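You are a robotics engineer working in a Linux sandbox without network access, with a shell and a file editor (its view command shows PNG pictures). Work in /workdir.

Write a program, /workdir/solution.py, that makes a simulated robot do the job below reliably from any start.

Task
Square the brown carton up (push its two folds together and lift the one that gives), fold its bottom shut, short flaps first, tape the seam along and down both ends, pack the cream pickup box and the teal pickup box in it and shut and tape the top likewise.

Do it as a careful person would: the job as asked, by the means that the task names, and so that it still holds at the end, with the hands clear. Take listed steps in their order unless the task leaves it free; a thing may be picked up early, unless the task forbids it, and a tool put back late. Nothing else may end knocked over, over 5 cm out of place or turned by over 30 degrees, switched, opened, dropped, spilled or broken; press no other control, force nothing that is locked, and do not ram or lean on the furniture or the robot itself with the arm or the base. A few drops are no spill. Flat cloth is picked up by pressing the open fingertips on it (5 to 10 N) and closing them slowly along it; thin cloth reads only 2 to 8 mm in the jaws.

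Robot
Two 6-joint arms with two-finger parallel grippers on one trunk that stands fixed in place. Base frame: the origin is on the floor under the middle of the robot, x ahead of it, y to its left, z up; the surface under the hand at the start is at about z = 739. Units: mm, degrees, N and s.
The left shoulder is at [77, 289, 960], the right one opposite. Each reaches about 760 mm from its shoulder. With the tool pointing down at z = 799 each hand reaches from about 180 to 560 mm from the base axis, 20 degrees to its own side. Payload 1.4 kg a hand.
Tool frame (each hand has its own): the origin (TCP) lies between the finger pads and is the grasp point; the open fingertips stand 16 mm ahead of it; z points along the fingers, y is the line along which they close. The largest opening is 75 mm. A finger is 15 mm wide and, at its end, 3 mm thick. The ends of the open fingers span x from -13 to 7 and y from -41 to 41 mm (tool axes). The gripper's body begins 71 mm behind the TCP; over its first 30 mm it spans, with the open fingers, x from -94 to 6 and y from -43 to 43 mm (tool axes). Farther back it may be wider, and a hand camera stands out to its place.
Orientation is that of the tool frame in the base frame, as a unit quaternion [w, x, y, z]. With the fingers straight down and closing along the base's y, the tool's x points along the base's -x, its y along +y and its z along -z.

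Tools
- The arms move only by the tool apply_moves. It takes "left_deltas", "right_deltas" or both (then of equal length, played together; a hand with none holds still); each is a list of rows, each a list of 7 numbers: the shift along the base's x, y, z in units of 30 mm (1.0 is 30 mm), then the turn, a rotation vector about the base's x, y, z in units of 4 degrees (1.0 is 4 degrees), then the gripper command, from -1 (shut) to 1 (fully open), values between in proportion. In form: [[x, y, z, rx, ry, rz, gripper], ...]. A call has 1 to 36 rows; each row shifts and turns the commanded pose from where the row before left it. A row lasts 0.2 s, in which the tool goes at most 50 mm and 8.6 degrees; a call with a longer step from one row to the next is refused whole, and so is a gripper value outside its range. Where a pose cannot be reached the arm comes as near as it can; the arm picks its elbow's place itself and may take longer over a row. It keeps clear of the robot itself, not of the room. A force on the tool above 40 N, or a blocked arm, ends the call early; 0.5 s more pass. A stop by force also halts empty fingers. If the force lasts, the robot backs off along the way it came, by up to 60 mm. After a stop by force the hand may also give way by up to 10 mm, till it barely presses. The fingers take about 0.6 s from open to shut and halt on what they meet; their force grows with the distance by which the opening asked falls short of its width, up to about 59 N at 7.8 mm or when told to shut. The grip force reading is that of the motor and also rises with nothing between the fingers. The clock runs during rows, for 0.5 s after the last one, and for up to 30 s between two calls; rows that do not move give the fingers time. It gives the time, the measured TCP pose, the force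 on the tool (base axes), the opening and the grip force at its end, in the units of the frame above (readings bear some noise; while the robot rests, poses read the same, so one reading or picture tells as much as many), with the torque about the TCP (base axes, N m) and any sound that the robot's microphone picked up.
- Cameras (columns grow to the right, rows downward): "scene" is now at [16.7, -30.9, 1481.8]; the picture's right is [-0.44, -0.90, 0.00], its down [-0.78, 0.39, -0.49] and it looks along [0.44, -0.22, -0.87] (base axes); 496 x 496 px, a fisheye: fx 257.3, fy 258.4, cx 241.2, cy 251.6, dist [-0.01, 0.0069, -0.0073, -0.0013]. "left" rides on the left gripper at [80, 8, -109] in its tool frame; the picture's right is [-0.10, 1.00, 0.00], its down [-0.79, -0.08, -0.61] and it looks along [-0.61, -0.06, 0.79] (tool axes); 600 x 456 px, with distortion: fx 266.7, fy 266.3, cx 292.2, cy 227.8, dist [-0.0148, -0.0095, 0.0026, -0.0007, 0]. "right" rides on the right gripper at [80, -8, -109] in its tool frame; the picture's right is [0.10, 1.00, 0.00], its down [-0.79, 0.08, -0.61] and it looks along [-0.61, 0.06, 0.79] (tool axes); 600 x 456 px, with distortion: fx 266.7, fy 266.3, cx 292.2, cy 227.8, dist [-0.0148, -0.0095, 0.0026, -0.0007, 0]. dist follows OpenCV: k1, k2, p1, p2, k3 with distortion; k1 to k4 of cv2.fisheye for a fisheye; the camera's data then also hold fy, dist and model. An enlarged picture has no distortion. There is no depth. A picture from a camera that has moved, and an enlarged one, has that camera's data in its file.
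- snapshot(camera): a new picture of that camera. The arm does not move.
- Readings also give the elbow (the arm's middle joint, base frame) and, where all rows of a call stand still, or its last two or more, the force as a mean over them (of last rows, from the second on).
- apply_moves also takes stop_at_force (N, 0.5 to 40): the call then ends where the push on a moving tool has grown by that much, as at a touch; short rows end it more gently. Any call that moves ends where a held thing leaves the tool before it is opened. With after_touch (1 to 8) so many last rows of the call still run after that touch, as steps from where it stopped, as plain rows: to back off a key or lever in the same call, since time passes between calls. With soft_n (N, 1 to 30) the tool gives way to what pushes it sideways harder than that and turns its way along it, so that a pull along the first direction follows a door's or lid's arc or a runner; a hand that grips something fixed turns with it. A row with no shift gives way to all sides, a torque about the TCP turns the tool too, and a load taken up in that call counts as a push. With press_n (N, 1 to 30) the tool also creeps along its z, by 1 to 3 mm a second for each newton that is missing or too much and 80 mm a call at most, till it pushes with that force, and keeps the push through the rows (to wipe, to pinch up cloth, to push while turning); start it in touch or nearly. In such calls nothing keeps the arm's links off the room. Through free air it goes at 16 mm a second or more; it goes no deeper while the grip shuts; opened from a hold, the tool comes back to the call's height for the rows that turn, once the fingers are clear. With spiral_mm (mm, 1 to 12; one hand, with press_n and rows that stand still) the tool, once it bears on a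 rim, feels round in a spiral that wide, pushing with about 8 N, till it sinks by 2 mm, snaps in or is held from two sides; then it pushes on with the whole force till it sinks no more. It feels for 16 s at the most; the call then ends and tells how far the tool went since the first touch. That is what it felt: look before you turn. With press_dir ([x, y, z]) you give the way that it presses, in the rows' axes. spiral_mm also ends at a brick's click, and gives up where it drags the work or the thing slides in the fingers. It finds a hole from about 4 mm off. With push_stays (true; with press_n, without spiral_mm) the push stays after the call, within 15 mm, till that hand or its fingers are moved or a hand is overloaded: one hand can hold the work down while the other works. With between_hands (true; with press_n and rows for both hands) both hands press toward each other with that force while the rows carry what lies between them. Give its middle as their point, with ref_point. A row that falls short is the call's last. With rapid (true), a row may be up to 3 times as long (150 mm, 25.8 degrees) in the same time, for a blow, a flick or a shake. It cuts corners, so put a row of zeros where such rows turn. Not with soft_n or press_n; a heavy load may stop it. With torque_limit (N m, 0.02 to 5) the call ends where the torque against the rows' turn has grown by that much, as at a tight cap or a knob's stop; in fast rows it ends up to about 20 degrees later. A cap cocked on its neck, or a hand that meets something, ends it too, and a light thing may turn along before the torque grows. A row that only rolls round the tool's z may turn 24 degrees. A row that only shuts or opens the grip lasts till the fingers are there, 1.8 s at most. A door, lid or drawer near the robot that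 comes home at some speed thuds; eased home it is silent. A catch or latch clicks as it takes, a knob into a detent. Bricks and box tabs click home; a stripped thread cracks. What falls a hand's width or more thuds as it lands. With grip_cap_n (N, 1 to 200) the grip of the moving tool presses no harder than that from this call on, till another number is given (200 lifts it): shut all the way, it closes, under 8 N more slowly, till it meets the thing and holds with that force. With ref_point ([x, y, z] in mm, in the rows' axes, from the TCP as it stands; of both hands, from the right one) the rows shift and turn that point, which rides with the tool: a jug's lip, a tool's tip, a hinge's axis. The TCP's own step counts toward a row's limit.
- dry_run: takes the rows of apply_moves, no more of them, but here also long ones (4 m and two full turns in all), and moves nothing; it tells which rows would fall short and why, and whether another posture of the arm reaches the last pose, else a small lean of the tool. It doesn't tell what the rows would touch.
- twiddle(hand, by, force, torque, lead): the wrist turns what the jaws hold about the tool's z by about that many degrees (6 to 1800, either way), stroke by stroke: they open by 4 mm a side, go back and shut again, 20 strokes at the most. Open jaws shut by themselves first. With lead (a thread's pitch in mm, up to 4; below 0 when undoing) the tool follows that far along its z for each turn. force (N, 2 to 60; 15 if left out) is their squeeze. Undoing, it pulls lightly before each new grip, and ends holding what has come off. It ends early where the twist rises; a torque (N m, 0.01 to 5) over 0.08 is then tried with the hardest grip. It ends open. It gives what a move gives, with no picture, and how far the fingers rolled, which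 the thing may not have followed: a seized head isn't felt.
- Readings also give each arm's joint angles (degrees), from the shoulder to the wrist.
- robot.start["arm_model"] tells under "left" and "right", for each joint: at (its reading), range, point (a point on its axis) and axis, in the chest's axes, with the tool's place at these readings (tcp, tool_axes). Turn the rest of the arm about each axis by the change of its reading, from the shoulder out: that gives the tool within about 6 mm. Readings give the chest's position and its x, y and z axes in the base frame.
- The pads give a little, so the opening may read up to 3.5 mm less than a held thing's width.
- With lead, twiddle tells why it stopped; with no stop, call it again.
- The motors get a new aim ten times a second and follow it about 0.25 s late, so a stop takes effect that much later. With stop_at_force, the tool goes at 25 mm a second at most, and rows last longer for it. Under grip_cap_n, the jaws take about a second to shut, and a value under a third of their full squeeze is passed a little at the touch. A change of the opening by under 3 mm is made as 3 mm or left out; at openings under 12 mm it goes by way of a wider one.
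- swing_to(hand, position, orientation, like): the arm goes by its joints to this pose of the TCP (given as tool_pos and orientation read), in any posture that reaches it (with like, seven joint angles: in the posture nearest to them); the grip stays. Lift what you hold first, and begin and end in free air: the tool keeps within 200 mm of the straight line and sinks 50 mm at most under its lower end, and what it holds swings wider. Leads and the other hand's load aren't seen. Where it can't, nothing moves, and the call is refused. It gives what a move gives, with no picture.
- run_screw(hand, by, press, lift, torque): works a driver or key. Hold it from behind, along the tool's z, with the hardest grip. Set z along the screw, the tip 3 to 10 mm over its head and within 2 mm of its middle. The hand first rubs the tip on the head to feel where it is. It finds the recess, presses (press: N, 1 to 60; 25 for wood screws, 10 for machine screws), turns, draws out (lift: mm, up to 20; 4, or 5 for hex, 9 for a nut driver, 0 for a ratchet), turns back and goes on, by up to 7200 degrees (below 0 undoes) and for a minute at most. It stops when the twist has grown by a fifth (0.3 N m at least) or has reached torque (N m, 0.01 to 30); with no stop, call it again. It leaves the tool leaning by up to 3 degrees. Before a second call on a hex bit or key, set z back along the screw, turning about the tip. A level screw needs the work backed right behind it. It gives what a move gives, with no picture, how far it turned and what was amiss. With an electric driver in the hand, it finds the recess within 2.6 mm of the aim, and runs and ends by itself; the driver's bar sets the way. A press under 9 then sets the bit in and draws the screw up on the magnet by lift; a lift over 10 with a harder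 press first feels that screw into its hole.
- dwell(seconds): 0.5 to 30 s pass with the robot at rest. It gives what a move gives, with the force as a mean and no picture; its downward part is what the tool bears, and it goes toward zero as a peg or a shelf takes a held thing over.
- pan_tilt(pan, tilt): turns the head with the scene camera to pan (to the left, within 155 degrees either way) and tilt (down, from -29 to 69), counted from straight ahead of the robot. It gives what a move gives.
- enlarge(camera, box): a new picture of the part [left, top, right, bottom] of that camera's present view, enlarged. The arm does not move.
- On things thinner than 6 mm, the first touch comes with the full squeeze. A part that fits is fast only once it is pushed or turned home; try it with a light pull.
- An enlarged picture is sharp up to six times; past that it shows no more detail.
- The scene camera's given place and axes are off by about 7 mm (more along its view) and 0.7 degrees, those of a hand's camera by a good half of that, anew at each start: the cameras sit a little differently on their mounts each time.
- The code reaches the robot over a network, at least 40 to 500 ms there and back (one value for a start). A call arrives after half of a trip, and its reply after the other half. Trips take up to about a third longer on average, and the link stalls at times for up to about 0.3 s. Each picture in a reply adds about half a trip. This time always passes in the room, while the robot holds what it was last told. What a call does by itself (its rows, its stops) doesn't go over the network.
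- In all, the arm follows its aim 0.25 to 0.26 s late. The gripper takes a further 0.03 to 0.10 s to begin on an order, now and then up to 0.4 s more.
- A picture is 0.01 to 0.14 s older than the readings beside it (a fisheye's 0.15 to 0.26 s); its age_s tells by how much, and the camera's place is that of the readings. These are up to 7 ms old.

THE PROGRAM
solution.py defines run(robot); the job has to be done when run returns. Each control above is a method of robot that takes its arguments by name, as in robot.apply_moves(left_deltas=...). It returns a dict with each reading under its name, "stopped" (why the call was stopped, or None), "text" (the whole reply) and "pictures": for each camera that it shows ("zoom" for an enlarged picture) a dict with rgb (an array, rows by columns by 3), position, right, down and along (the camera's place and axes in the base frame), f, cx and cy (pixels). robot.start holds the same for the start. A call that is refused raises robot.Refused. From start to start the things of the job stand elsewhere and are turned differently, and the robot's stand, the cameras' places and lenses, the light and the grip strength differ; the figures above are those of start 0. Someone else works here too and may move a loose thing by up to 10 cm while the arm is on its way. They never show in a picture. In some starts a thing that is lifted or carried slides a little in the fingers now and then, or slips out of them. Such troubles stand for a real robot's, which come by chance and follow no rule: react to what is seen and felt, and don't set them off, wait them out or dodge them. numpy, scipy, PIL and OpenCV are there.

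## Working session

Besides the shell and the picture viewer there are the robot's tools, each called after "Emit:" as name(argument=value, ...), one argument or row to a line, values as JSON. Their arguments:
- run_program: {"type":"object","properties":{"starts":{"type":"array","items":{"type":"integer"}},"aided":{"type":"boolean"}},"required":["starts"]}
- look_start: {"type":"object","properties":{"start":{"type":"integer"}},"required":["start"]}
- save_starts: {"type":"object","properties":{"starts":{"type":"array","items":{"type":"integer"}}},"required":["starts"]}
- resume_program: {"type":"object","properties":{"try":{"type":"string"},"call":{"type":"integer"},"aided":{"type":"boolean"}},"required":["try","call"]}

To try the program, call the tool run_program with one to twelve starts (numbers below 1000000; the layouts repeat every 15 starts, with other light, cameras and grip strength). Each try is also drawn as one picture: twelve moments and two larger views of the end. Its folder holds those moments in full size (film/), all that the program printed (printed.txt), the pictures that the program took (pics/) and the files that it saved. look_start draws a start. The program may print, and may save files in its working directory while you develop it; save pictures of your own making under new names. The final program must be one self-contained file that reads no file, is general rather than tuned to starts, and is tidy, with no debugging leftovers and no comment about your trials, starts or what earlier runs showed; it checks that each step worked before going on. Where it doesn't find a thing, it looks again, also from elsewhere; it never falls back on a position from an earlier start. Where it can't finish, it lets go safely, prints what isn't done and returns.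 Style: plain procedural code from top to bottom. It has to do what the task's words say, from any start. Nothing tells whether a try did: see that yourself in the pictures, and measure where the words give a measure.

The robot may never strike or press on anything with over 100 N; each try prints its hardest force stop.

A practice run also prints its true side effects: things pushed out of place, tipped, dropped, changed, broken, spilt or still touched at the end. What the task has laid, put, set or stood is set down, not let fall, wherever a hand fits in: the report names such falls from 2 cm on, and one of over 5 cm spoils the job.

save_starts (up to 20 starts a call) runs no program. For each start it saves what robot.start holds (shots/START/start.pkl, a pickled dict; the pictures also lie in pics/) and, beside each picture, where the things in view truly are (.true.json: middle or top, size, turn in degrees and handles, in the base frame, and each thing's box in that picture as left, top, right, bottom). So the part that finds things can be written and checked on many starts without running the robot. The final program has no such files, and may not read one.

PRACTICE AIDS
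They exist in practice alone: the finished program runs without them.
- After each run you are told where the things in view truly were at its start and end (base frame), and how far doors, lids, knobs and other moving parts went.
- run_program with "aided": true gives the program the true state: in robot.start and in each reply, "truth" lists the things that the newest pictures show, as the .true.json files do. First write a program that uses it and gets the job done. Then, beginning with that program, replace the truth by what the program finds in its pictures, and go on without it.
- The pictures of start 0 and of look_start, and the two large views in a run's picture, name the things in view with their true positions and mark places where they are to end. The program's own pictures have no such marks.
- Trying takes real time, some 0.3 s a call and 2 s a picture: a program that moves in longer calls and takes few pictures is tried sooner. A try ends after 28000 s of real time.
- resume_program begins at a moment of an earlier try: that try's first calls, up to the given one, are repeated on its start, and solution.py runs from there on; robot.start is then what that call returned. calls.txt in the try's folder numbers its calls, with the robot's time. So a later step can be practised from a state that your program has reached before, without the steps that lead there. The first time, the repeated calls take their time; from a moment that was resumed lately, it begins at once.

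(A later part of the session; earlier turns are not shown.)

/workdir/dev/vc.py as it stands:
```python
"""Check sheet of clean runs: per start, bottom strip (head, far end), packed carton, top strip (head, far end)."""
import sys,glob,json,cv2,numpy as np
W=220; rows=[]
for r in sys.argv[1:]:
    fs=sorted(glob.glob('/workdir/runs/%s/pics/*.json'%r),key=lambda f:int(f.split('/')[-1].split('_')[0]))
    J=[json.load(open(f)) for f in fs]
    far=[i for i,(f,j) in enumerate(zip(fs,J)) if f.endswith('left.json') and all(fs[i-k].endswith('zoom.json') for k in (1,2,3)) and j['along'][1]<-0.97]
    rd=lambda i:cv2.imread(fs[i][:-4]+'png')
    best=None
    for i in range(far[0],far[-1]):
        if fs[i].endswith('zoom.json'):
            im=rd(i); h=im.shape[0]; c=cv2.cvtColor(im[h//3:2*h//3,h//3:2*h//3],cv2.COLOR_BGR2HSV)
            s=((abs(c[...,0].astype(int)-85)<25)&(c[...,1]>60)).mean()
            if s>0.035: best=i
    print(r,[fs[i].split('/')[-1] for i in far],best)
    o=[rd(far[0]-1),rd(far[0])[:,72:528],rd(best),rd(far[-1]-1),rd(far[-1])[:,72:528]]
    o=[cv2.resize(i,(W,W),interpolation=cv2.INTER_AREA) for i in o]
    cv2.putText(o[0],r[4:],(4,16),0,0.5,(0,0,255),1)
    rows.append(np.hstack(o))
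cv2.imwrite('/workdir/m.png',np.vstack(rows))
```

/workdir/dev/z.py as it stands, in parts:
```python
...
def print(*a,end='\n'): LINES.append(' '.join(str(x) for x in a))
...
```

View /workdir/m.png

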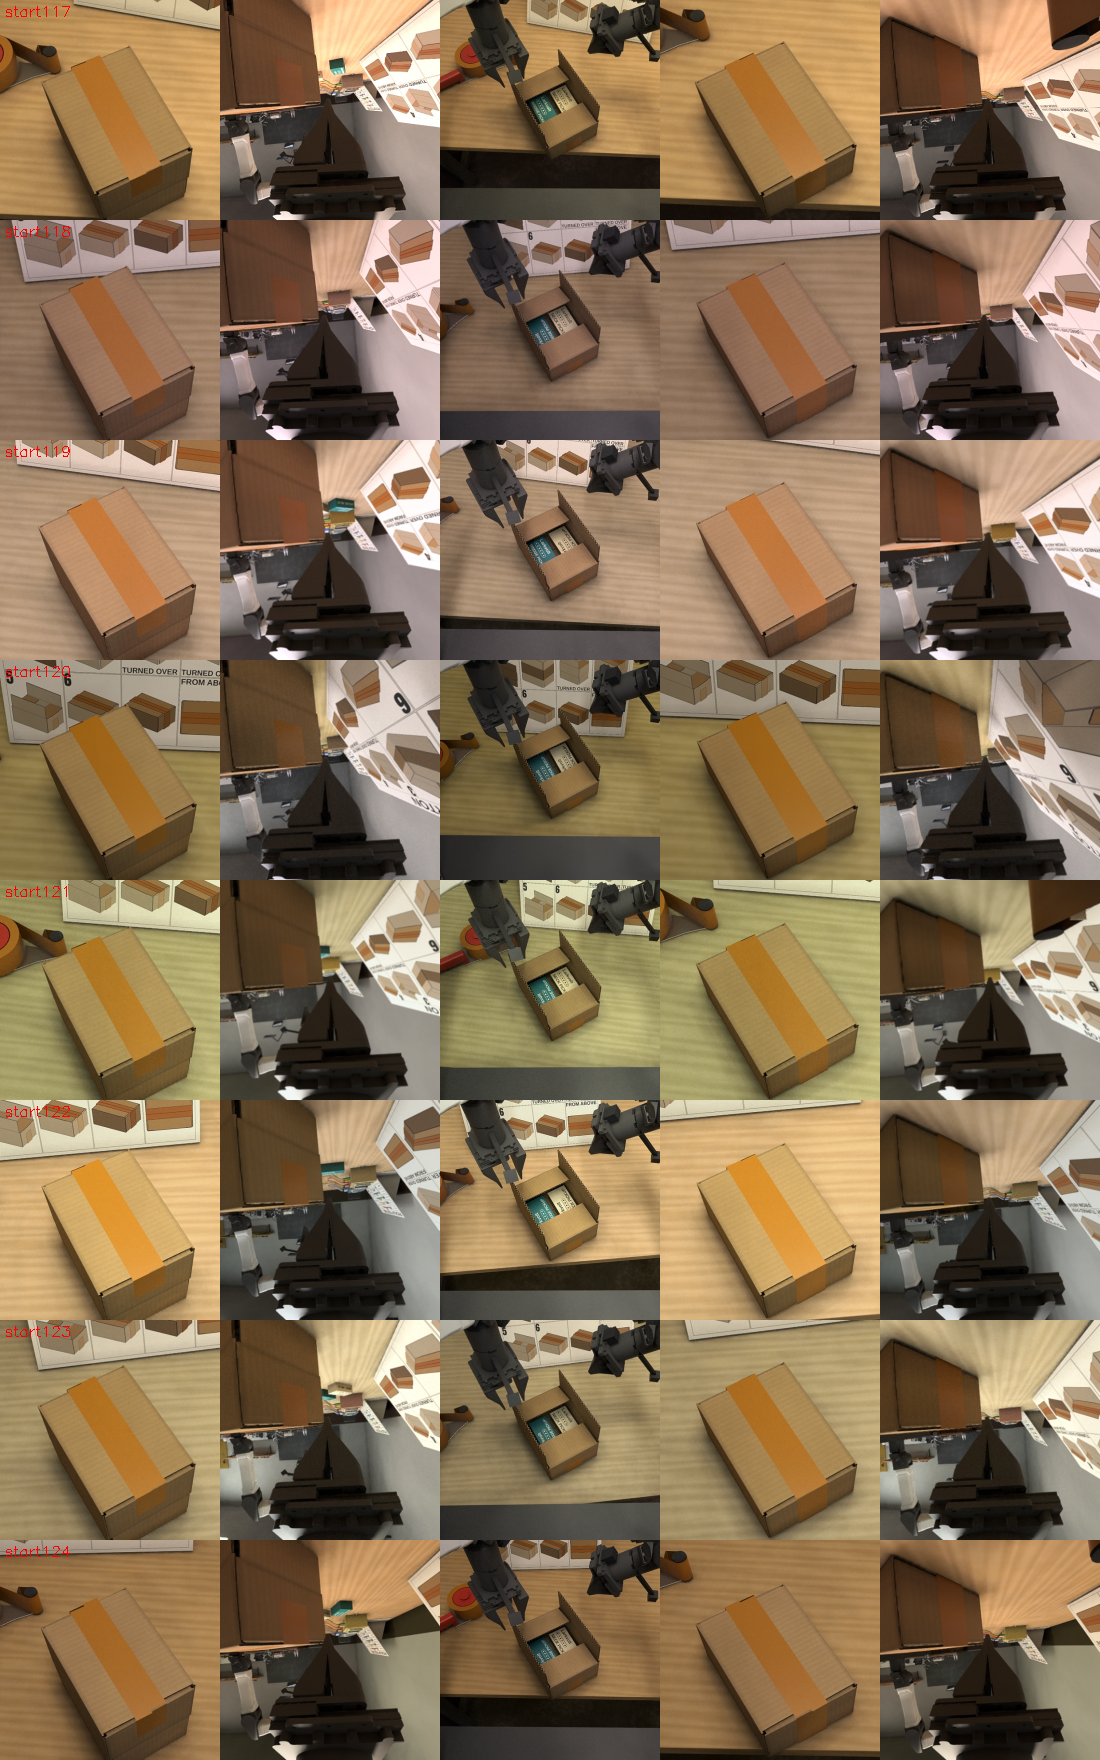

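Emit:
run_program(
  starts=[125,126,127,128,129,130,131],
)

```text
start 125: the program ran to its end; ended at 906 s after 474 calls; force stops 0; side effects: none; picture: runs/122_start125/film.png
truly, at the start (base frame, mm): brown carton middle [472.0, 170.0, 743.0], turned -86.0 degrees; cream pickup box middle [444.0, -193.0, 758.0], turned -173.0 degrees; brown carton inside top [432.0, 168.0, 815.0], turned -86.0 degrees; teal pickup box middle [463.0, -338.0, 758.0], turned 180.0 degrees; green jack plug middle [567.0, -476.0, 783.0], turned -95.0 degrees; yellow jack plug middle [562.0, -535.0, 783.0], turned -95.0 degrees; red tape gun middle [544.0, 435.0, 770.0], turned -6.0 degrees; brown carton left bottom flap middle [393.0, 195.0, 749.0], turned to 0.0 degrees (shut 90.0, open 0.0); red jack plug middle [557.0, -595.0, 783.0], turned -95.0 degrees; brown carton front bottom flap middle [391.0, 165.0, 743.0], turned to 0.0 degrees (shut 90.0, open 0.0); brown carton left wall middle [470.0, 200.0, 749.0], turned to 2.0 degrees (shut 90.0, open 0.0)
truly, at the end (base frame, mm): brown carton middle [422.0, -1.0, 789.0], turned -149.0 degrees; green jack plug middle [567.0, -476.0, 783.0], turned -95.0 degrees; red tape gun middle [548.0, 439.0, 770.0], turned -6.0 degrees; brown carton back top flap middle [368.0, 93.0, 834.0], turned to 90.4 degrees (shut 90.0, open 0.0); brown carton left top flap middle [443.0, 96.0, 830.0], turned to 90.1 degrees (shut 90.0, open 0.0); brown carton back wall middle [350.0, 123.0, 789.0], turned to 89.4 degrees (shut 90.0, open 0.0); yellow jack plug middle [562.0, -535.0, 783.0], turned -95.0 degrees; brown carton left wall middle [474.0, 114.0, 789.0], turned to 90.6 degrees (shut 90.0, open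 0.0); red jack plug middle [557.0, -595.0, 783.0], turned -95.0 degrees; brown carton front top flap middle [404.0, 30.0, 834.0], turned to 90.3 degrees (shut 90.0, open 0.0); brown carton right top flap middle [330.0, 27.0, 828.0], turned to 93.9 degrees (shut 90.0, open 0.0); brown carton right wall middle [299.0, 9.0, 789.0], turned to 90.6 degrees (shut 90.0, open 0.0)
truly, parts that move: brown carton left bottom flap turns from 90 (shut) to 0 (open) degrees: 0 at the start, 0 to 168.4 on the way, 89.7 at the end; brown carton front bottom flap turns from 90 (shut) to 0 (open) degrees: 0 at the start, 0 to 90.6 on the way, 90 at the end; brown carton left wall turns from 90 (shut) to 0 (open) degrees: 2 at the start, 2 to 135 on the way, 90.6 at the end; brown carton left top flap turns from 90 (shut) to 0 (open) degrees: 0 at the start, -1.7 to 129.9 on the way, 90.1 at the end; brown carton back bottom flap turns from 90 (shut) to 0 (open) degrees: 0 at the start, -1.3 to 90.2 on the way, 90 at the end; brown carton back wall turns from 90 (shut) to 0 (open) degrees: 178 at the start, 45 to 178 on the way, 89.4 at the end; brown carton front top flap turns from 90 (shut) to 0 (open) degrees: 0 at the start, -1.5 to 90.4 on the way, 90.3 at the end; brown carton right bottom flap turns from 90 (shut) to 0 (open) degrees: -0 at the start, -0 to 168.6 on the way, 90.6 at the end
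The carton is packed, and its bottom and top are shut and taped.

start 126: the program ran to its end; ended at 1075 s after 588 calls; force stops 0; side effects: none; picture: runs/122_start126/film.png
truly, at the start (base frame, mm): brown carton middle [410.0, 173.0, 750.0], turned -76.0 degrees; cream pickup box middle [389.0, -229.0, 766.0], turned -162.0 degrees; brown carton inside top [372.0, 163.0, 822.0], turned -76.0 degrees; teal pickup box middle [500.0, -225.0, 766.0], turned 55.0 degrees; red tape gun middle [405.0, 518.0, 777.0], turned -8.0 degrees; yellow jack plug middle [558.0, -413.0, 790.0], turned -88.0 degrees; red jack plug middle [561.0, -473.0, 790.0], turned -88.0 degrees; green jack plug middle [556.0, -353.0, 790.0], turned -88.0 degrees; brown carton left bottom flap middle [328.0, 184.0, 756.0], turned to 0.0 degrees (shut 90.0, open 0.0); brown carton left wall middle [403.0, 202.0, 756.0], turned to 2.0 degrees (shut 90.0, open 0.0); brown carton front bottom flap middle [331.0, 153.0, 750.0], turned to 0.0 degrees (shut 90.0, open 0.0); brown carton left top flap middle [478.0, 220.0, 756.0], turned to 0.0 degrees (shut 90.0, open 0.0); brown carton front top flap middle [489.0, 192.0, 750.0], turned to 0.0 degrees (shut 90.0, open 0.0)
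truly, at the end (base frame, mm): brown carton middle [422.0, 1.0, 796.0], turned -149.0 degrees; red tape gun middle [406.0, 521.0, 777.0], turned -8.0 degrees; green jack plug middle [556.0, -353.0, 790.0], turned -88.0 degrees; yellow jack plug middle [558.0, -413.0, 790.0], turned -88.0 degrees; red jack plug middle [561.0, -473.0, 790.0], turned -88.0 degrees; brown carton back top flap middle [368.0, 94.0, 841.0], turned to 90.4 degrees (shut 90.0, open 0.0); brown carton back wall middle [350.0, 125.0, 796.0], turned to 89.1 degrees (shut 90.0, open 0.0); brown carton left top flap middle [442.0, 98.0, 838.0], turned to 90.0 degrees (shut 90.0, open 0.0); brown carton left wall middle [473.0, 116.0, 796.0], turned to 90.9 degrees (shut 90.0, open 0.0); brown carton front top flap middle [404.0, 31.0, 841.0], turned to 90.1 degrees (shut 90.0, open 0.0); brown carton back bottom flap middle [368.0, 94.0, 750.0], turned to 90.0 degrees (shut 90.0, open 0.0); brown carton right top flap middle [329.0, 28.0, 835.0], turned to 93.3 degrees (shut 90.0, open 0.0); brown carton right wall middle [299.0, 10.0, 796.0], turned to 90.9 degrees (shut 90.0, open 0.0); carton leaflet middle [758.0, 216.0, 881.0], turned -88.0 degrees
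truly, parts that move: brown carton left bottom flap turns from 90 (shut) to 0 (open) degrees: 0 at the start, 0 to 168.6 on the way, 89.7 at the end; brown carton left wall turns from 90 (shut) to 0 (open) degrees: 2 at the start, 2 to 135 on the way, 90.9 at the end; brown carton front bottom flap turns from 90 (shut) to 0 (open) degrees: 0 at the start, 0 to 90.6 on the way, 90 at the end; brown carton left top flap turns from 90 (shut) to 0 (open) degrees: 0 at the start, -1.8 to 129.9 on the way, 90 at the end; brown carton front top flap turns from 90 (shut) to 0 (open) degrees: 0 at the start, -1.3 to 90.4 on the way, 90.1 at the end; brown carton back wall turns from 90 (shut) to 0 (open) degrees: 178 at the start, 45 to 178 on the way, 89.1 at the end; brown carton back top flap turns from 90 (shut) to 0 (open) degrees: 0 at the start, 0 to 90.4 on the way, 90.4 at the end; brown carton back bottom flap turns from 90 (shut) to 0 (open) degrees: 0 at the start, -1.3 to 90.4 on the way, 90 at the end
The carton is packed, and its bottom and top are shut and taped.

start 127: the program ran to its end; ended at 969 s after 511 calls; force stops 0; side effects: none; picture: runs/122_start127/film.png
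truly, at the start (base frame, mm): cream pickup box middle [253.0, -195.0, 755.0], turned -36.0 degrees; brown carton inside top [299.0, 141.0, 811.0], turned -77.0 degrees; teal pickup box middle [374.0, -220.0, 755.0], turned -57.0 degrees; brown carton back bottom flap middle [290.0, -5.0, 748.0], turned to 0.0 degrees (shut 90.0, open 0.0); brown carton back wall middle [369.0, 14.0, 748.0], turned to 178.0 degrees (shut 90.0, open 0.0); brown carton left bottom flap middle [255.0, 162.0, 746.0], turned to 0.0 degrees (shut 90.0, open 0.0); brown carton front bottom flap middle [258.0, 132.0, 740.0], turned to 0.0 degrees (shut 90.0, open 0.0); brown carton left wall middle [331.0, 179.0, 746.0], turned to 2.0 degrees (shut 90.0, open 0.0); brown carton back top flap middle [449.0, 32.0, 748.0], turned to 0.0 degrees (shut 90.0, open 0.0); brown carton left top flap middle [406.0, 197.0, 746.0], turned to 0.0 degrees (shut 90.0, open 0.0); brown carton front top flap middle [417.0, 168.0, 740.0], turned to 0.0 degrees (shut 90.0, open 0.0); carton leaflet middle [648.0, -24.0, 871.0], turned -101.0 degrees; green jack plug middle [481.0, -459.0, 780.0], turned -93.0 degrees
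truly, at the end (base frame, mm): brown carton middle [410.0, 3.0, 785.0], turned -150.0 degrees; red tape gun middle [415.0, 457.0, 767.0], turned -31.0 degrees; green jack plug middle [481.0, -459.0, 780.0], turned -93.0 degrees; yellow jack plug middle [478.0, -519.0, 780.0], turned -93.0 degrees; brown carton back top flap middle [358.0, 97.0, 831.0], turned to 90.4 degrees (shut 90.0, open 0.0); brown carton left top flap middle [432.0, 99.0, 827.0], turned to 90.0 degrees (shut 90.0, open 0.0); brown carton back wall middle [340.0, 128.0, 785.0], turned to 89.6 degrees (shut 90.0, open 0.0); red jack plug middle [475.0, -579.0, 780.0], turned -93.0 degrees; brown carton left wall middle [464.0, 116.0, 785.0], turned to 90.4 degrees (shut 90.0, open 0.0); brown carton front top flap middle [393.0, 34.0, 831.0], turned to 90.2 degrees (shut 90.0, open 0.0); brown carton right top flap middle [318.0, 32.0, 825.0], turned to 93.5 degrees (shut 90.0, open 0.0); brown carton back bottom flap middle [358.0, 97.0, 740.0], turned to 90.0 degrees (shut 90.0, open 0.0); brown carton left bottom flap middle [432.0, 99.0, 743.0], turned to 89.7 degrees (shut 90.0, open 0.0); brown carton right wall middle [287.0, 15.0, 785.0], turned to 90.4 degrees (shut 90.0, open 0.0)
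truly, parts that move: brown carton back bottom flap turns from 90 (shut) to 0 (open) degrees: 0 at the start, -1.2 to 90.3 on the way, 90 at the end; brown carton back wall turns from 90 (shut) to 0 (open) degrees: 178 at the start, 45 to 178 on the way, 89.6 at the end; brown carton left bottom flap turns from 90 (shut) to 0 (open) degrees: 0 at the start, 0 to 168.8 on the way, 89.7 at the end; brown carton front bottom flap turns from 90 (shut) to 0 (open) degrees: 0 at the start, 0 to 90.6 on the way, 90 at the end; brown carton left wall turns from 90 (shut) to 0 (open) degrees: 2 at the start, 2 to 135 on the way, 90.4 at the end; brown carton back top flap turns from 90 (shut) to 0 (open) degrees: 0 at the start, 0 to 90.4 on the way, 90.4 at the end; brown carton left top flap turns from 90 (shut) to 0 (open) degrees: 0 at the start, -2.1 to 130 on the way, 90 at the end; brown carton front top flap turns from 90 (shut) to 0 (open) degrees: 0 at the start, -1.4 to 90.4 on the way, 90.2 at the end
The carton is packed, and its bottom and top are shut and taped.

start 128: the program ran to its end; ended at 923 s after 483 calls; force stops 0; side effects: none; picture: runs/122_start128/film.png
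truly, at the start (base frame, mm): brown carton middle [405.0, 64.0, 741.0], turned -67.0 degrees; cream pickup box middle [472.0, -240.0, 757.0], turned -120.0 degrees; brown carton inside top [369.0, 48.0, 813.0], turned -67.0 degrees; teal pickup box middle [336.0, -205.0, 757.0], turned -79.0 degrees; brown carton left bottom flap middle [322.0, 60.0, 747.0], turned to 0.0 degrees (shut 90.0, open 0.0); brown carton left wall middle [393.0, 91.0, 747.0], turned to 2.0 degrees (shut 90.0, open 0.0); brown carton back bottom flap middle [386.0, -97.0, 750.0], turned to 0.0 degrees (shut 90.0, open 0.0); brown carton front bottom flap middle [331.0, 31.0, 741.0], turned to 0.0 degrees (shut 90.0, open 0.0); brown carton left top flap middle [464.0, 122.0, 747.0], turned to 0.0 degrees (shut 90.0, open 0.0); brown carton back wall middle [461.0, -65.0, 750.0], turned to 178.0 degrees (shut 90.0, open 0.0); brown carton front top flap middle [480.0, 96.0, 741.0], turned to 0.0 degrees (shut 90.0, open 0.0); brown carton back top flap middle [535.0, -32.0, 750.0], turned to 0.0 degrees (shut 90.0, open 0.0); red tape gun middle [522.0, 296.0, 768.0], turned -10.0 degrees; green jack plug middle [594.0, -518.0, 781.0], turned -92.0 degrees
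truly, at the end (base frame, mm): brown carton middle [425.0, -4.0, 786.0], turned -148.0 degrees; red tape gun middle [523.0, 297.0, 768.0], turned -10.0 degrees; brown carton back top flap middle [372.0, 90.0, 832.0], turned to 90.4 degrees (shut 90.0, open 0.0); brown carton left top flap middle [445.0, 94.0, 828.0], turned to 90.0 degrees (shut 90.0, open 0.0); brown carton back wall middle [353.0, 120.0, 786.0], turned to 87.9 degrees (shut 90.0, open 0.0); green jack plug middle [594.0, -518.0, 781.0], turned -92.0 degrees; brown carton left wall middle [476.0, 112.0, 786.0], turned to 92.1 degrees (shut 90.0, open 0.0); yellow jack plug middle [592.0, -578.0, 781.0], turned -92.0 degrees; brown carton front top flap middle [406.0, 26.0, 832.0], turned to 90.2 degrees (shut 90.0, open 0.0); brown carton back bottom flap middle [372.0, 90.0, 741.0], turned to 90.0 degrees (shut 90.0, open 0.0); brown carton right top flap middle [334.0, 22.0, 826.0], turned to 93.1 degrees (shut 90.0, open 0.0); red jack plug middle [590.0, -638.0, 781.0], turned -92.0 degrees; brown carton right wall middle [303.0, 4.0, 786.0], turned to 92.1 degrees (shut 90.0, open 0.0)
truly, parts that move: brown carton left bottom flap turns from 90 (shut) to 0 (open) degrees: 0 at the start, 0 to 168.8 on the way, 89.7 at the end; brown carton left wall turns from 90 (shut) to 0 (open) degrees: 2 at the start, 2 to 135 on the way, 92.1 at the end; brown carton back bottom flap turns from 90 (shut) to 0 (open) degrees: 0 at the start, -1.4 to 90.4 on the way, 90 at the end; brown carton front bottom flap turns from 90 (shut) to 0 (open) degrees: 0 at the start, 0 to 90.5 on the way, 90 at the end; brown carton left top flap turns from 90 (shut) to 0 (open) degrees: 0 at the start, -1.9 to 129.4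 on the way, 90 at the end; brown carton back wall turns from 90 (shut) to 0 (open) degrees: 178 at the start, 45 to 178 on the way, 87.9 at the end; brown carton front top flap turns from 90 (shut) to 0 (open) degrees: 0 at the start, -1.8 to 90.4 on the way, 90.2 at the end; brown carton back top flap turns from 90 (shut) to 0 (open) degrees: 0 at the start, 0 to 90.4 on the way, 90.4 at the end
The carton is packed, and its bottom and top are shut and taped.

start 129: the program ran to its end; ended at 1217 s after 503 calls; force stops 0; side effects: none; picture: runs/122_start129/film.png
truly, at the start (base frame, mm): cream pickup box middle [405.0, -231.0, 753.0], turned -155.0 degrees; brown carton inside top [458.0, 157.0, 810.0], turned -93.0 degrees; teal pickup box middle [553.0, -161.0, 753.0], turned -46.0 degrees; brown carton front bottom flap middle [416.0, 159.0, 738.0], turned to 0.0 degrees (shut 90.0, open 0.0); brown carton left bottom flap middle [422.0, 189.0, 744.0], turned to 0.0 degrees (shut 90.0, open 0.0); brown carton back bottom flap middle [409.0, 20.0, 747.0], turned to 0.0 degrees (shut 90.0, open 0.0); brown carton right bottom flap middle [411.0, -11.0, 741.0], turned to -0.0 degrees (shut 90.0, open 0.0); brown carton left wall middle [499.0, 185.0, 744.0], turned to 2.0 degrees (shut 90.0, open 0.0); brown carton back wall middle [490.0, 15.0, 747.0], turned to 178.0 degrees (shut 90.0, open 0.0); brown carton right wall middle [489.0, -15.0, 741.0], turned to 2.0 degrees (shut 90.0, open 0.0); green jack plug middle [581.0, -492.0, 778.0], turned -89.0 degrees; brown carton left top flap middle [576.0, 181.0, 744.0], turned to 0.0 degrees (shut 90.0, open 0.0); brown carton front top flap middle [579.0, 151.0, 738.0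], turned to 0.0 degrees (shut 90.0, open 0.0); red tape gun middle [449.0, 382.0, 765.0], turned -9.0 degrees; yellow jack plug middle [583.0, -552.0, 778.0], turned -89.0 degrees; brown carton back top flap middle [571.0, 11.0, 747.0], turned to 0.0 degrees (shut 90.0, open 0.0)
truly, at the end (base frame, mm): brown carton middle [434.0, 12.0, 784.0], turned -146.0 degrees; red tape gun middle [446.0, 379.0, 765.0], turned -9.0 degrees; green jack plug middle [581.0, -492.0, 778.0], turned -89.0 degrees; brown carton back top flap middle [375.0, 102.0, 829.0], turned to 90.4 degrees (shut 90.0, open 0.0); brown carton left top flap middle [449.0, 109.0, 826.0], turned to 90.1 degrees (shut 90.0, open 0.0); brown carton back wall middle [355.0, 132.0, 784.0], turned to 89.6 degrees (shut 90.0, open 0.0); brown carton left wall middle [479.0, 128.0, 784.0], turned to 90.4 degrees (shut 90.0, open 0.0); yellow jack plug middle [583.0, -552.0, 778.0], turned -89.0 degrees; brown carton front top flap middle [414.0, 41.0, 829.0], turned to 90.2 degrees (shut 90.0, open 0.0); brown carton back bottom flap middle [375.0, 102.0, 738.0], turned to 90.0 degrees (shut 90.0, open 0.0); brown carton right top flap middle [339.0, 35.0, 822.0], turned to 96.0 degrees (shut 90.0, open 0.0); red jack plug middle [584.0, -612.0, 778.0], turned -89.0 degrees; brown carton right wall middle [309.0, 15.0, 784.0], turned to 90.4 degrees (shut 90.0, open 0.0)
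truly, parts that move: brown carton front bottom flap turns from 90 (shut) to 0 (open) degrees: 0 at the start, 0 to 90.8 on the way, 90 at the end; brown carton left bottom flap turns from 90 (shut) to 0 (open) degrees: 0 at the start, 0 to 168.7 on the way, 89.7 at the end; brown carton back bottom flap turns from 90 (shut) to 0 (open) degrees: 0 at the start, -1.3 to 90.8 on the way, 90 at the end; brown carton right bottom flap turns from 90 (shut) to 0 (open) degrees: -0 at the start, -0 to 167.1 on the way, 91 at the end; brown carton left wall turns from 90 (shut) to 0 (open) degrees: 2 at the start, 2 to 135 on the way, 90.4 at the end; brown carton back wall turns from 90 (shut) to 0 (open) degrees: 178 at the start, 45 to 178 on the way, 89.6 at the end; brown carton right wall turns from 90 (shut) to 0 (open) degrees: 2 at the start, 2 to 92.6 on the way, 90.4 at the end; brown carton left top flap turns from 90 (shut) to 0 (open) degrees: 0 at the start, -1.7 to 131.6 on the way, 90.1 at the end
The carton is packed, and its bottom and top are shut and taped.

start 130: the program ran to its end; ended at 1060 s after 531 calls; force stops 0; side effects: none; picture: runs/122_start130/film.png
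truly, at the start (base frame, mm): cream pickup box middle [462.0, -88.0, 752.0], turned -40.0 degrees; brown carton inside top [431.0, 255.0, 808.0], turned -109.0 degrees; teal pickup box middle [635.0, -79.0, 752.0], turned -175.0 degrees; brown carton back bottom flap middle [346.0, 136.0, 745.0], turned to 0.0 degrees (shut 90.0, open 0.0); brown carton front bottom flap middle [392.0, 268.0, 736.0], turned to 0.0 degrees (shut 90.0, open 0.0); brown carton left bottom flap middle [405.0, 295.0, 742.0], turned to 0.0 degrees (shut 90.0, open 0.0); brown carton back wall middle [423.0, 109.0, 745.0], turned to 178.0 degrees (shut 90.0, open 0.0); red jack plug middle [593.0, -466.0, 776.0], turned -88.0 degrees; brown carton left wall middle [478.0, 270.0, 742.0], turned to 2.0 degrees (shut 90.0, open 0.0); yellow jack plug middle [590.0, -406.0, 776.0], turned -88.0 degrees; green jack plug middle [588.0, -346.0, 776.0], turned -88.0 degrees; brown carton back top flap middle [500.0, 83.0, 745.0], turned to 0.0 degrees (shut 90.0, open 0.0); brown carton left top flap middle [552.0, 245.0, 742.0], turned to 0.0 degrees (shut 90.0, open 0.0); brown carton front top flap middle [545.0, 215.0, 736.0], turned to 0.0 degrees (shut 90.0, open 0.0); brown carton right top flap middle [487.0, 56.0, 739.0], turned to -0.0 degrees (shut 90.0, open 0.0)
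truly, at the end (base frame, mm): brown carton middle [422.0, 3.0, 782.0], turned -150.0 degrees; green jack plug middle [588.0, -346.0, 776.0], turned -88.0 degrees; brown carton back top flap middle [370.0, 98.0, 827.0], turned to 90.4 degrees (shut 90.0, open 0.0); yellow jack plug middle [590.0, -406.0, 776.0], turned -88.0 degrees; brown carton back wall middle [352.0, 129.0, 782.0], turned to 89.0 degrees (shut 90.0, open 0.0); red jack plug middle [593.0, -466.0, 776.0], turned -88.0 degrees; red tape gun middle [493.0, 572.0, 763.0], turned -2.0 degrees; brown carton front top flap middle [404.0, 34.0, 828.0], turned to 89.4 degrees (shut 90.0, open 0.0); brown carton right top flap middle [330.0, 32.0, 819.0], turned to 97.0 degrees (shut 90.0, open 0.0); brown carton right wall middle [299.0, 15.0, 782.0], turned to 91.0 degrees (shut 90.0, open 0.0)
truly, parts that move: brown carton back bottom flap turns from 90 (shut) to 0 (open) degrees: 0 at the start, -1.3 to 90.1 on the way, 90 at the end; brown carton front bottom flap turns from 90 (shut) to 0 (open) degrees: 0 at the start, 0 to 90.6 on the way, 90 at the end; brown carton left bottom flap turns from 90 (shut) to 0 (open) degrees: 0 at the start, 0 to 168.6 on the way, 89.7 at the end; brown carton back wall turns from 90 (shut) to 0 (open) degrees: 178 at the start, 45 to 178 on the way, 89 at the end; brown carton left wall turns from 90 (shut) to 0 (open) degrees: 2 at the start, 2 to 135 on the way, 91 at the end; brown carton back top flap turns from 90 (shut) to 0 (open) degrees: 0 at the start, -1.5 to 90.4 on the way, 90.4 at the end; brown carton left top flap turns from 90 (shut) to 0 (open) degrees: 0 at the start, -2 to 129.9 on the way, 90 at the end; brown carton front top flap turns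 from 90 (shut) to 0 (open) degrees: 0 at the start, -4.7 to 90.4 on the way, 89.4 at the end
The carton is packed, and its bottom and top are shut and taped.

start 131: the program ran to its end; ended at 1065 s after 499 calls; force stops 0; side effects: none; picture: runs/122_start131/film.png
truly, at the start (base frame, mm): cream pickup box middle [391.0, -1.0, 760.0], turned -2.0 degrees; brown carton inside top [371.0, 292.0, 817.0], turned -88.0 degrees; teal pickup box middle [495.0, -67.0, 760.0], turned -79.0 degrees; brown carton left bottom flap middle [332.0, 321.0, 752.0], turned to 0.0 degrees (shut 90.0, open 0.0); brown carton front bottom flap middle [329.0, 290.0, 745.0], turned to 0.0 degrees (shut 90.0, open 0.0); brown carton left wall middle [409.0, 323.0, 752.0], turned to 2.0 degrees (shut 90.0, open 0.0); brown carton left top flap middle [487.0, 325.0, 752.0], turned to 0.0 degrees (shut 90.0, open 0.0); brown carton back bottom flap middle [333.0, 151.0, 754.0], turned to 0.0 degrees (shut 90.0, open 0.0); brown carton front top flap middle [492.0, 295.0, 745.0], turned to 0.0 degrees (shut 90.0, open 0.0); brown carton back wall middle [414.0, 153.0, 754.0], turned to 178.0 degrees (shut 90.0, open 0.0); brown carton right bottom flap middle [338.0, 121.0, 748.0], turned to -0.0 degrees (shut 90.0, open 0.0); brown carton back top flap middle [495.0, 155.0, 754.0], turned to 0.0 degrees (shut 90.0, open 0.0); yellow jack plug middle [567.0, -383.0, 785.0], turned -88.0 degrees; green jack plug middle [565.0, -323.0, 785.0], turned -88.0 degrees; red tape gun middle [427.0, 550.0, 772.0], turned -8.0 degrees; brown carton right top flap middle [492.0, 125.0, 748.0], turned to -0.0 degrees (shut 90.0, open 0.0)
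truly, at the end (base frame, mm): brown carton middle [424.0, 1.0, 791.0], turned -148.0 degrees; yellow jack plug middle [567.0, -383.0, 785.0], turned -88.0 degrees; green jack plug middle [565.0, -323.0, 785.0], turned -88.0 degrees; red jack plug middle [568.0, -443.0, 785.0], turned -88.0 degrees; red tape gun middle [428.0, 547.0, 772.0], turned -8.0 degrees; brown carton back top flap middle [371.0, 96.0, 836.0], turned to 90.4 degrees (shut 90.0, open 0.0); brown carton left top flap middle [444.0, 99.0, 833.0], turned to 90.0 degrees (shut 90.0, open 0.0); brown carton back wall middle [353.0, 126.0, 791.0], turned to 88.3 degrees (shut 90.0, open 0.0); brown carton left wall middle [475.0, 117.0, 791.0], turned to 91.7 degrees (shut 90.0, open 0.0); brown carton front top flap middle [406.0, 32.0, 837.0], turned to 89.9 degrees (shut 90.0, open 0.0); brown carton right top flap middle [333.0, 28.0, 830.0], turned to 94.8 degrees (shut 90.0, open 0.0); brown carton right wall middle [302.0, 11.0, 791.0], turned to 91.7 degrees (shut 90.0, open 0.0)
truly, parts that move: brown carton left bottom flap turns from 90 (shut) to 0 (open) degrees: 0 at the start, 0 to 168.1 on the way, 89.7 at the end; brown carton front bottom flap turns from 90 (shut) to 0 (open) degrees: 0 at the start, 0 to 90.6 on the way, 90 at the end; brown carton left wall turns from 90 (shut) to 0 (open) degrees: 2 at the start, 2 to 135 on the way, 91.7 at the end; brown carton left top flap turns from 90 (shut) to 0 (open) degrees: 0 at the start, -1.7 to 131 on the way, 90 at the end; brown carton back bottom flap turns from 90 (shut) to 0 (open) degrees: 0 at the start, -1.2 to 90 on the way, 90 at the end; brown carton front top flap turns from 90 (shut) to 0 (open) degrees: 0 at the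 start, -1.4 to 90.4 on the way, 89.9 at the end; brown carton back wall turns from 90 (shut) to 0 (open) degrees: 178 at the start, 45 to 178 on the way, 88.3 at the end; brown carton right bottom flap turns from 90 (shut) to 0 (open) degrees: -0 at the start, -0 to 168.6 on the way, 89.7 at the end
The carton is packed, and its bottom and top are shut and taped.
```

```bash
cd /workdir; python3 dev/vc.py 122_start1{25,26,27,28,29,30,31}; python3 - <<'EOF'
import glob,json,itertools
for r in sorted(glob.glob('/workdir/runs/12[12]_*')):
    fs=sorted(glob.glob(r+'/pics/*.json'),key=lambda f:int(f.split('/')[-1].split('_')[0]))
    s=''.join({'zoom':'.','left':'L','right':'R','scene':'s'}[f.split('_')[-1][:-5]] for f in fs)
    print(r[-3:],s[44:])
EOF
ls runs/122_start126; cat runs/122_start126/printed.txt
```

```text
122_start125 ['301_left.json', '509_left.json'] 131
122_start126 ['321_left.json', '628_left.json'] 181
122_start127 ['348_left.json', '561_left.json'] 145
122_start128 ['303_left.json', '518_left.json'] 133
122_start129 ['307_left.json', '543_left.json'] 142
122_start130 ['317_left.json', '569_left.json'] 164
122_start131 ['302_left.json', '537_left.json'] 136
117 ......................................LLLLL...L.................RR.R.....RR.R...............LLLLL...L.LL.
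118 R.......................................LLLLL...L.................RR.R.....RR.R...............LLLLL...L.LL.
119 R........................................LLLLL...L.................RR.R.....RR.R...............LLLLL....L.LL.
120 .......................................LLLLL...L..LL................R..R..........RR.R.....RR.R...............LLLLL...L.LL.
121 .......................................LLLLL...L.................RR.R.....RR.R...............LLLLL...L.LL.
122 R........................................LLLLL...L.................R..R..........RR.RR.R.....RR.R...............LLLLL...L.LL.
123 .....................................LLLLL...L.................RR.R.....RR.R...............LLLLL...L.LL.
124 R.......................................LLLLL...L.................RR.R.....RR.R...............LLLLL...L.LL.
125 R.......................................LLLLL...L..................RR.R.....RR.R...............LLLLL...L.LL.
126 ..RR...RR........................................LLLL......L..........L......LLLLLL.......LL.........................RR.R.....RR.R...............LLLLL.......L.LL.
127 .....................................LLLLL............LLLLL...L.................RR.R......RR.R................LLLLL.......L.
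128 R........................................LLLLL...L.................RR.R.......RR.R...............LLLLL...L.LL.
129 R.........................................LLLLL...L..................RR.R.......RR.R.......................LLLLL.......L.LL.
130 R.RR.........................................LLLLL......L..................RR.R.........RR..R.....................................LLLLL.......L.LL.
131 R.......................................LLLLL...L.................RR.R.......RRRRRR.R...............LLLLL...L.LL.
calls.txt
film
film.png
pics
printed.txt
solution.py
The carton is packed, and its bottom and top are shut and taped.
```

View /workdir/m.png

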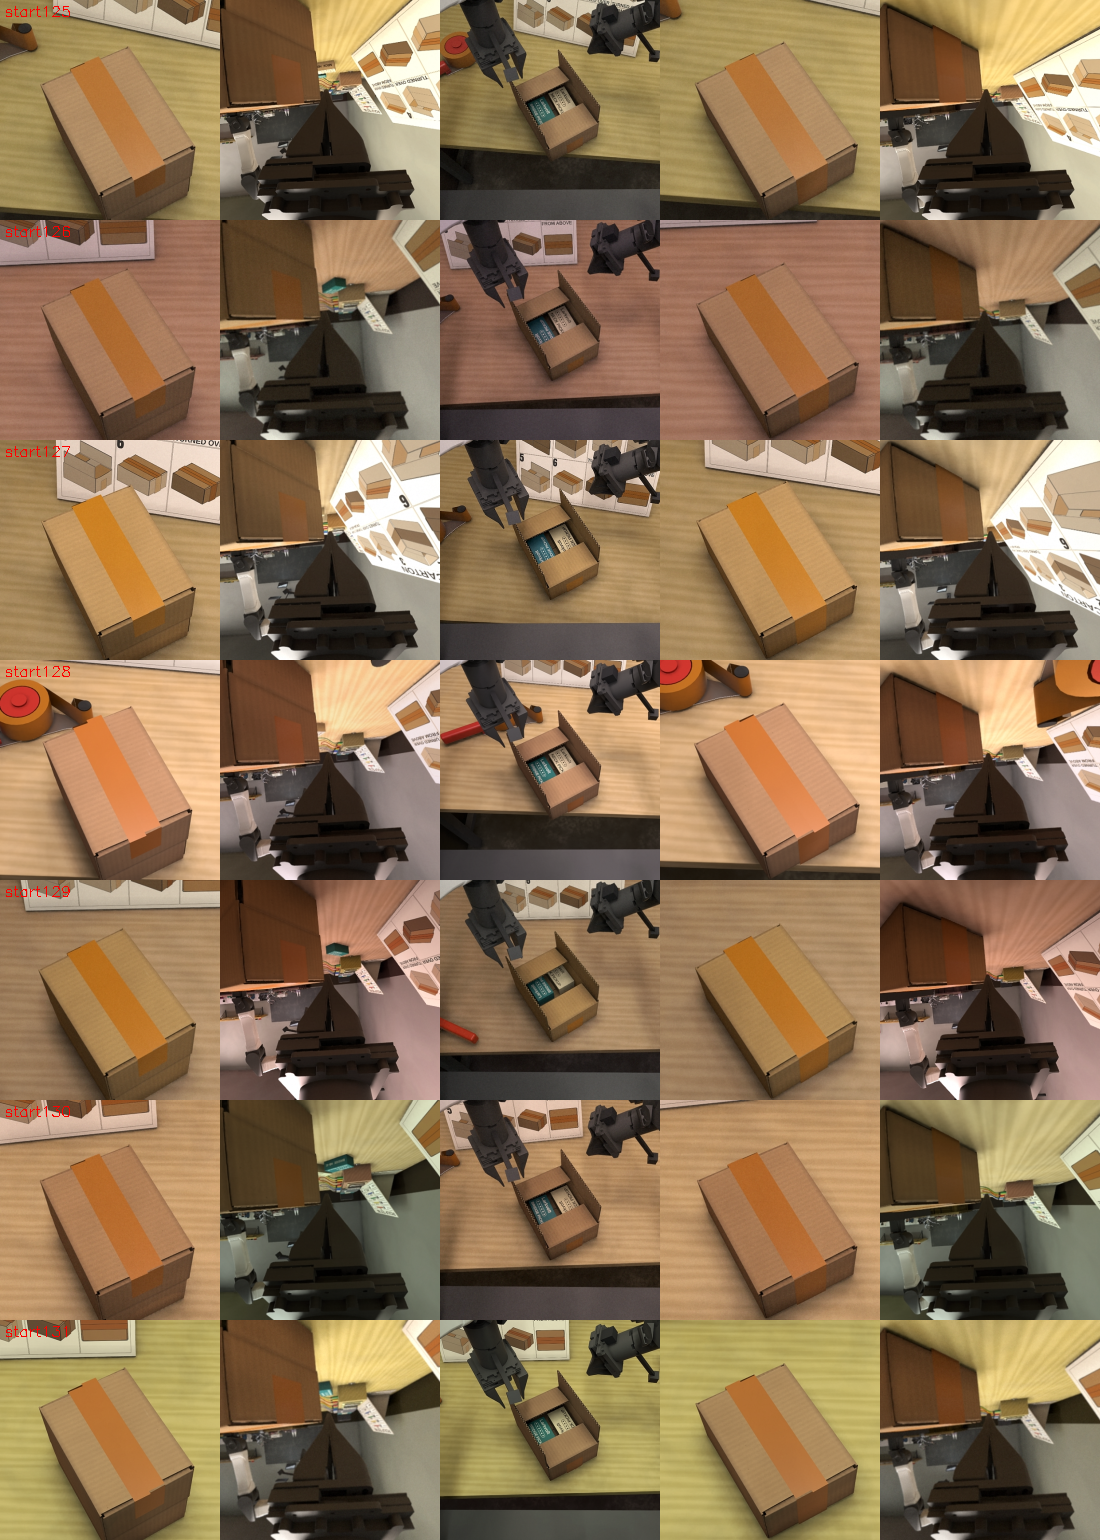

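```bash
cd /workdir; cat > dev/ev.py <<'EOF'
import glob,sys,cv2,numpy as np
W=250; rows=[]
for spec in sys.argv[1:]:
    n,pat,offs=spec.split(':'); r=glob.glob('/workdir/runs/12[12]_start'+n)[0]
    fs=sorted(glob.glob(r+'/pics/*.png'),key=lambda f:int(f.split('/')[-1].split('_')[0]))
    s=''.join({'zoom':'.','left':'L','right':'R','scene':'s'}[f.split('_')[-1][:-4]] for f in fs)
    i=s.index(pat,38); o=[]
    for k in map(int,offs.split(',')):
        im=cv2.resize(cv2.imread(fs[i+k]),(W,W),interpolation=cv2.INTER_AREA); cv2.putText(im,n+' '+fs[i+k].split('/')[-1][:3],(4,16),0,.55,(0,255,255),2); o.append(im)
    rows.append(np.hstack(o))
cv2.imwrite('/workdir/m.png',np.vstack(rows))
EOF
python3 dev/ev.py '120:R..R.....:0,1,3,4,6,14' '122:R..R.....:0,1,6,14,15,17' '126:RR...RR:-3,-1,0,2,5,6' '126:LLLL......L:3,4,10,14,21,28' '127:LLLLL......:3,4,5,7,8,10' '131:RRRRRR:0,1,2,3,4,5'
```

```text
(no output)
```

View /workdir/m.png

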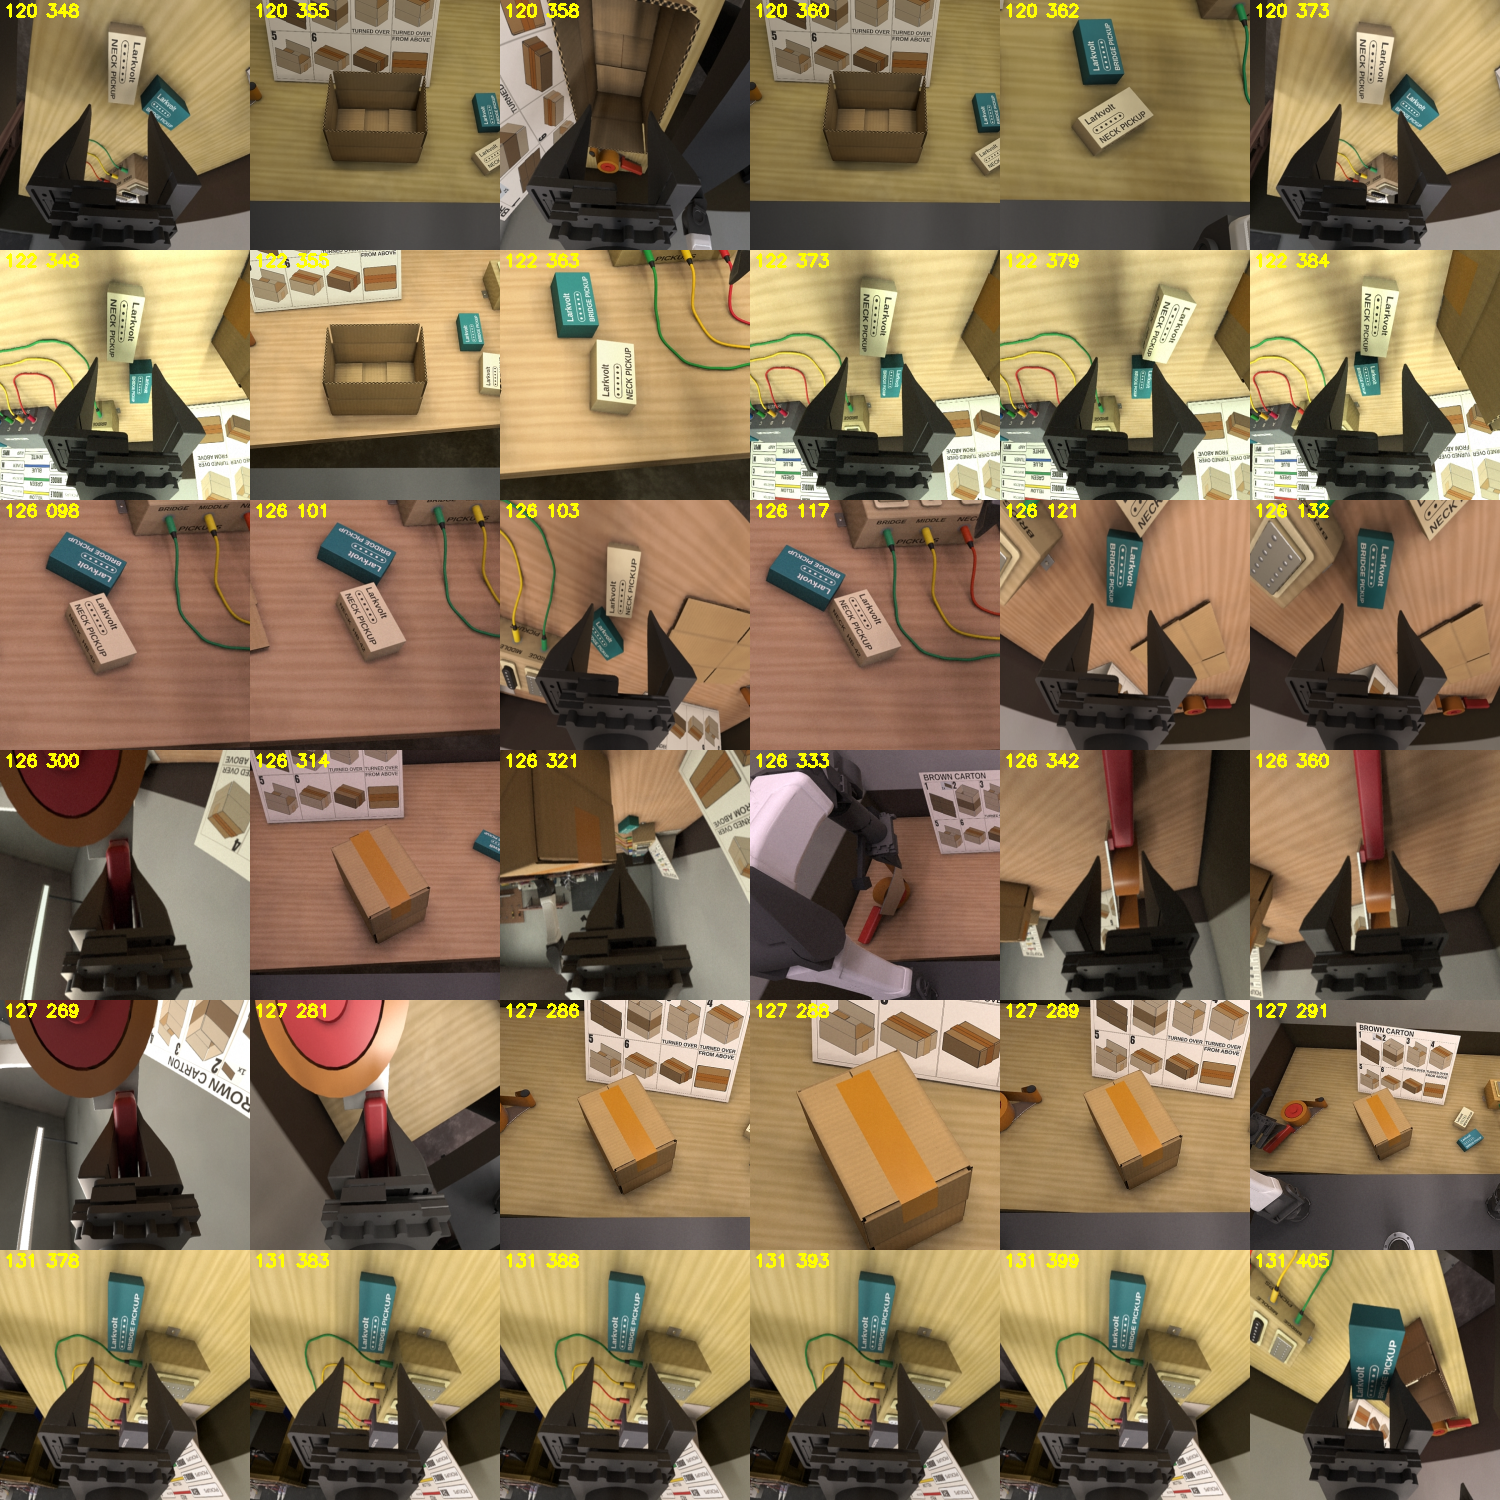

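```bash
cd /workdir; python3 dev/ev.py '130:RR..R.....:0,1,2,4,8,11' '130:RR..R.....:14,18,22,26,31,36' '129:RR.R...................:3,8,11,14,18,22'; python3 - <<'EOF'
import cv2,glob,numpy as np
m=cv2.imread('/workdir/m.png'); o=[]
fs=sorted(glob.glob('/workdir/runs/122_start127/pics/*.png'),key=lambda f:int(f.split('/')[-1].split('_')[0]))
k=[i for i,f in enumerate(fs) if '348_left' in f][0]
for f in ([f for f in fs if '/288_' in f][0],fs[k-1],fs[k]):
    o.append(cv2.resize(cv2.imread(f),(500,500)))
cv2.imwrite('/workdir/m.png',np.vstack([m,np.hstack(o)]))
EOF
cmp solution.py runs/122_start131/solution.py && echo "solution.py is the tested file"; grep -nE "open\(|pickle|truth|print\(|import |sleep" solution.py; grep -niE "#.*(start [0-9]|run [0-9]|trial|debug|todo)" solution.py; wc -l solution.py
```

```text
solution.py is the tested file
5:import contextlib
6:import itertools
8:import cv2
9:import numpy as np
10:from scipy.spatial.transform import Rotation
2000:            print("Stopped, because %s. Not done: %s." % (trouble, "; ".join(what for what, _ in steps[i:])))
2004:    print("The carton is packed, and its bottom and top are shut and taped.")
2004 solution.py
```

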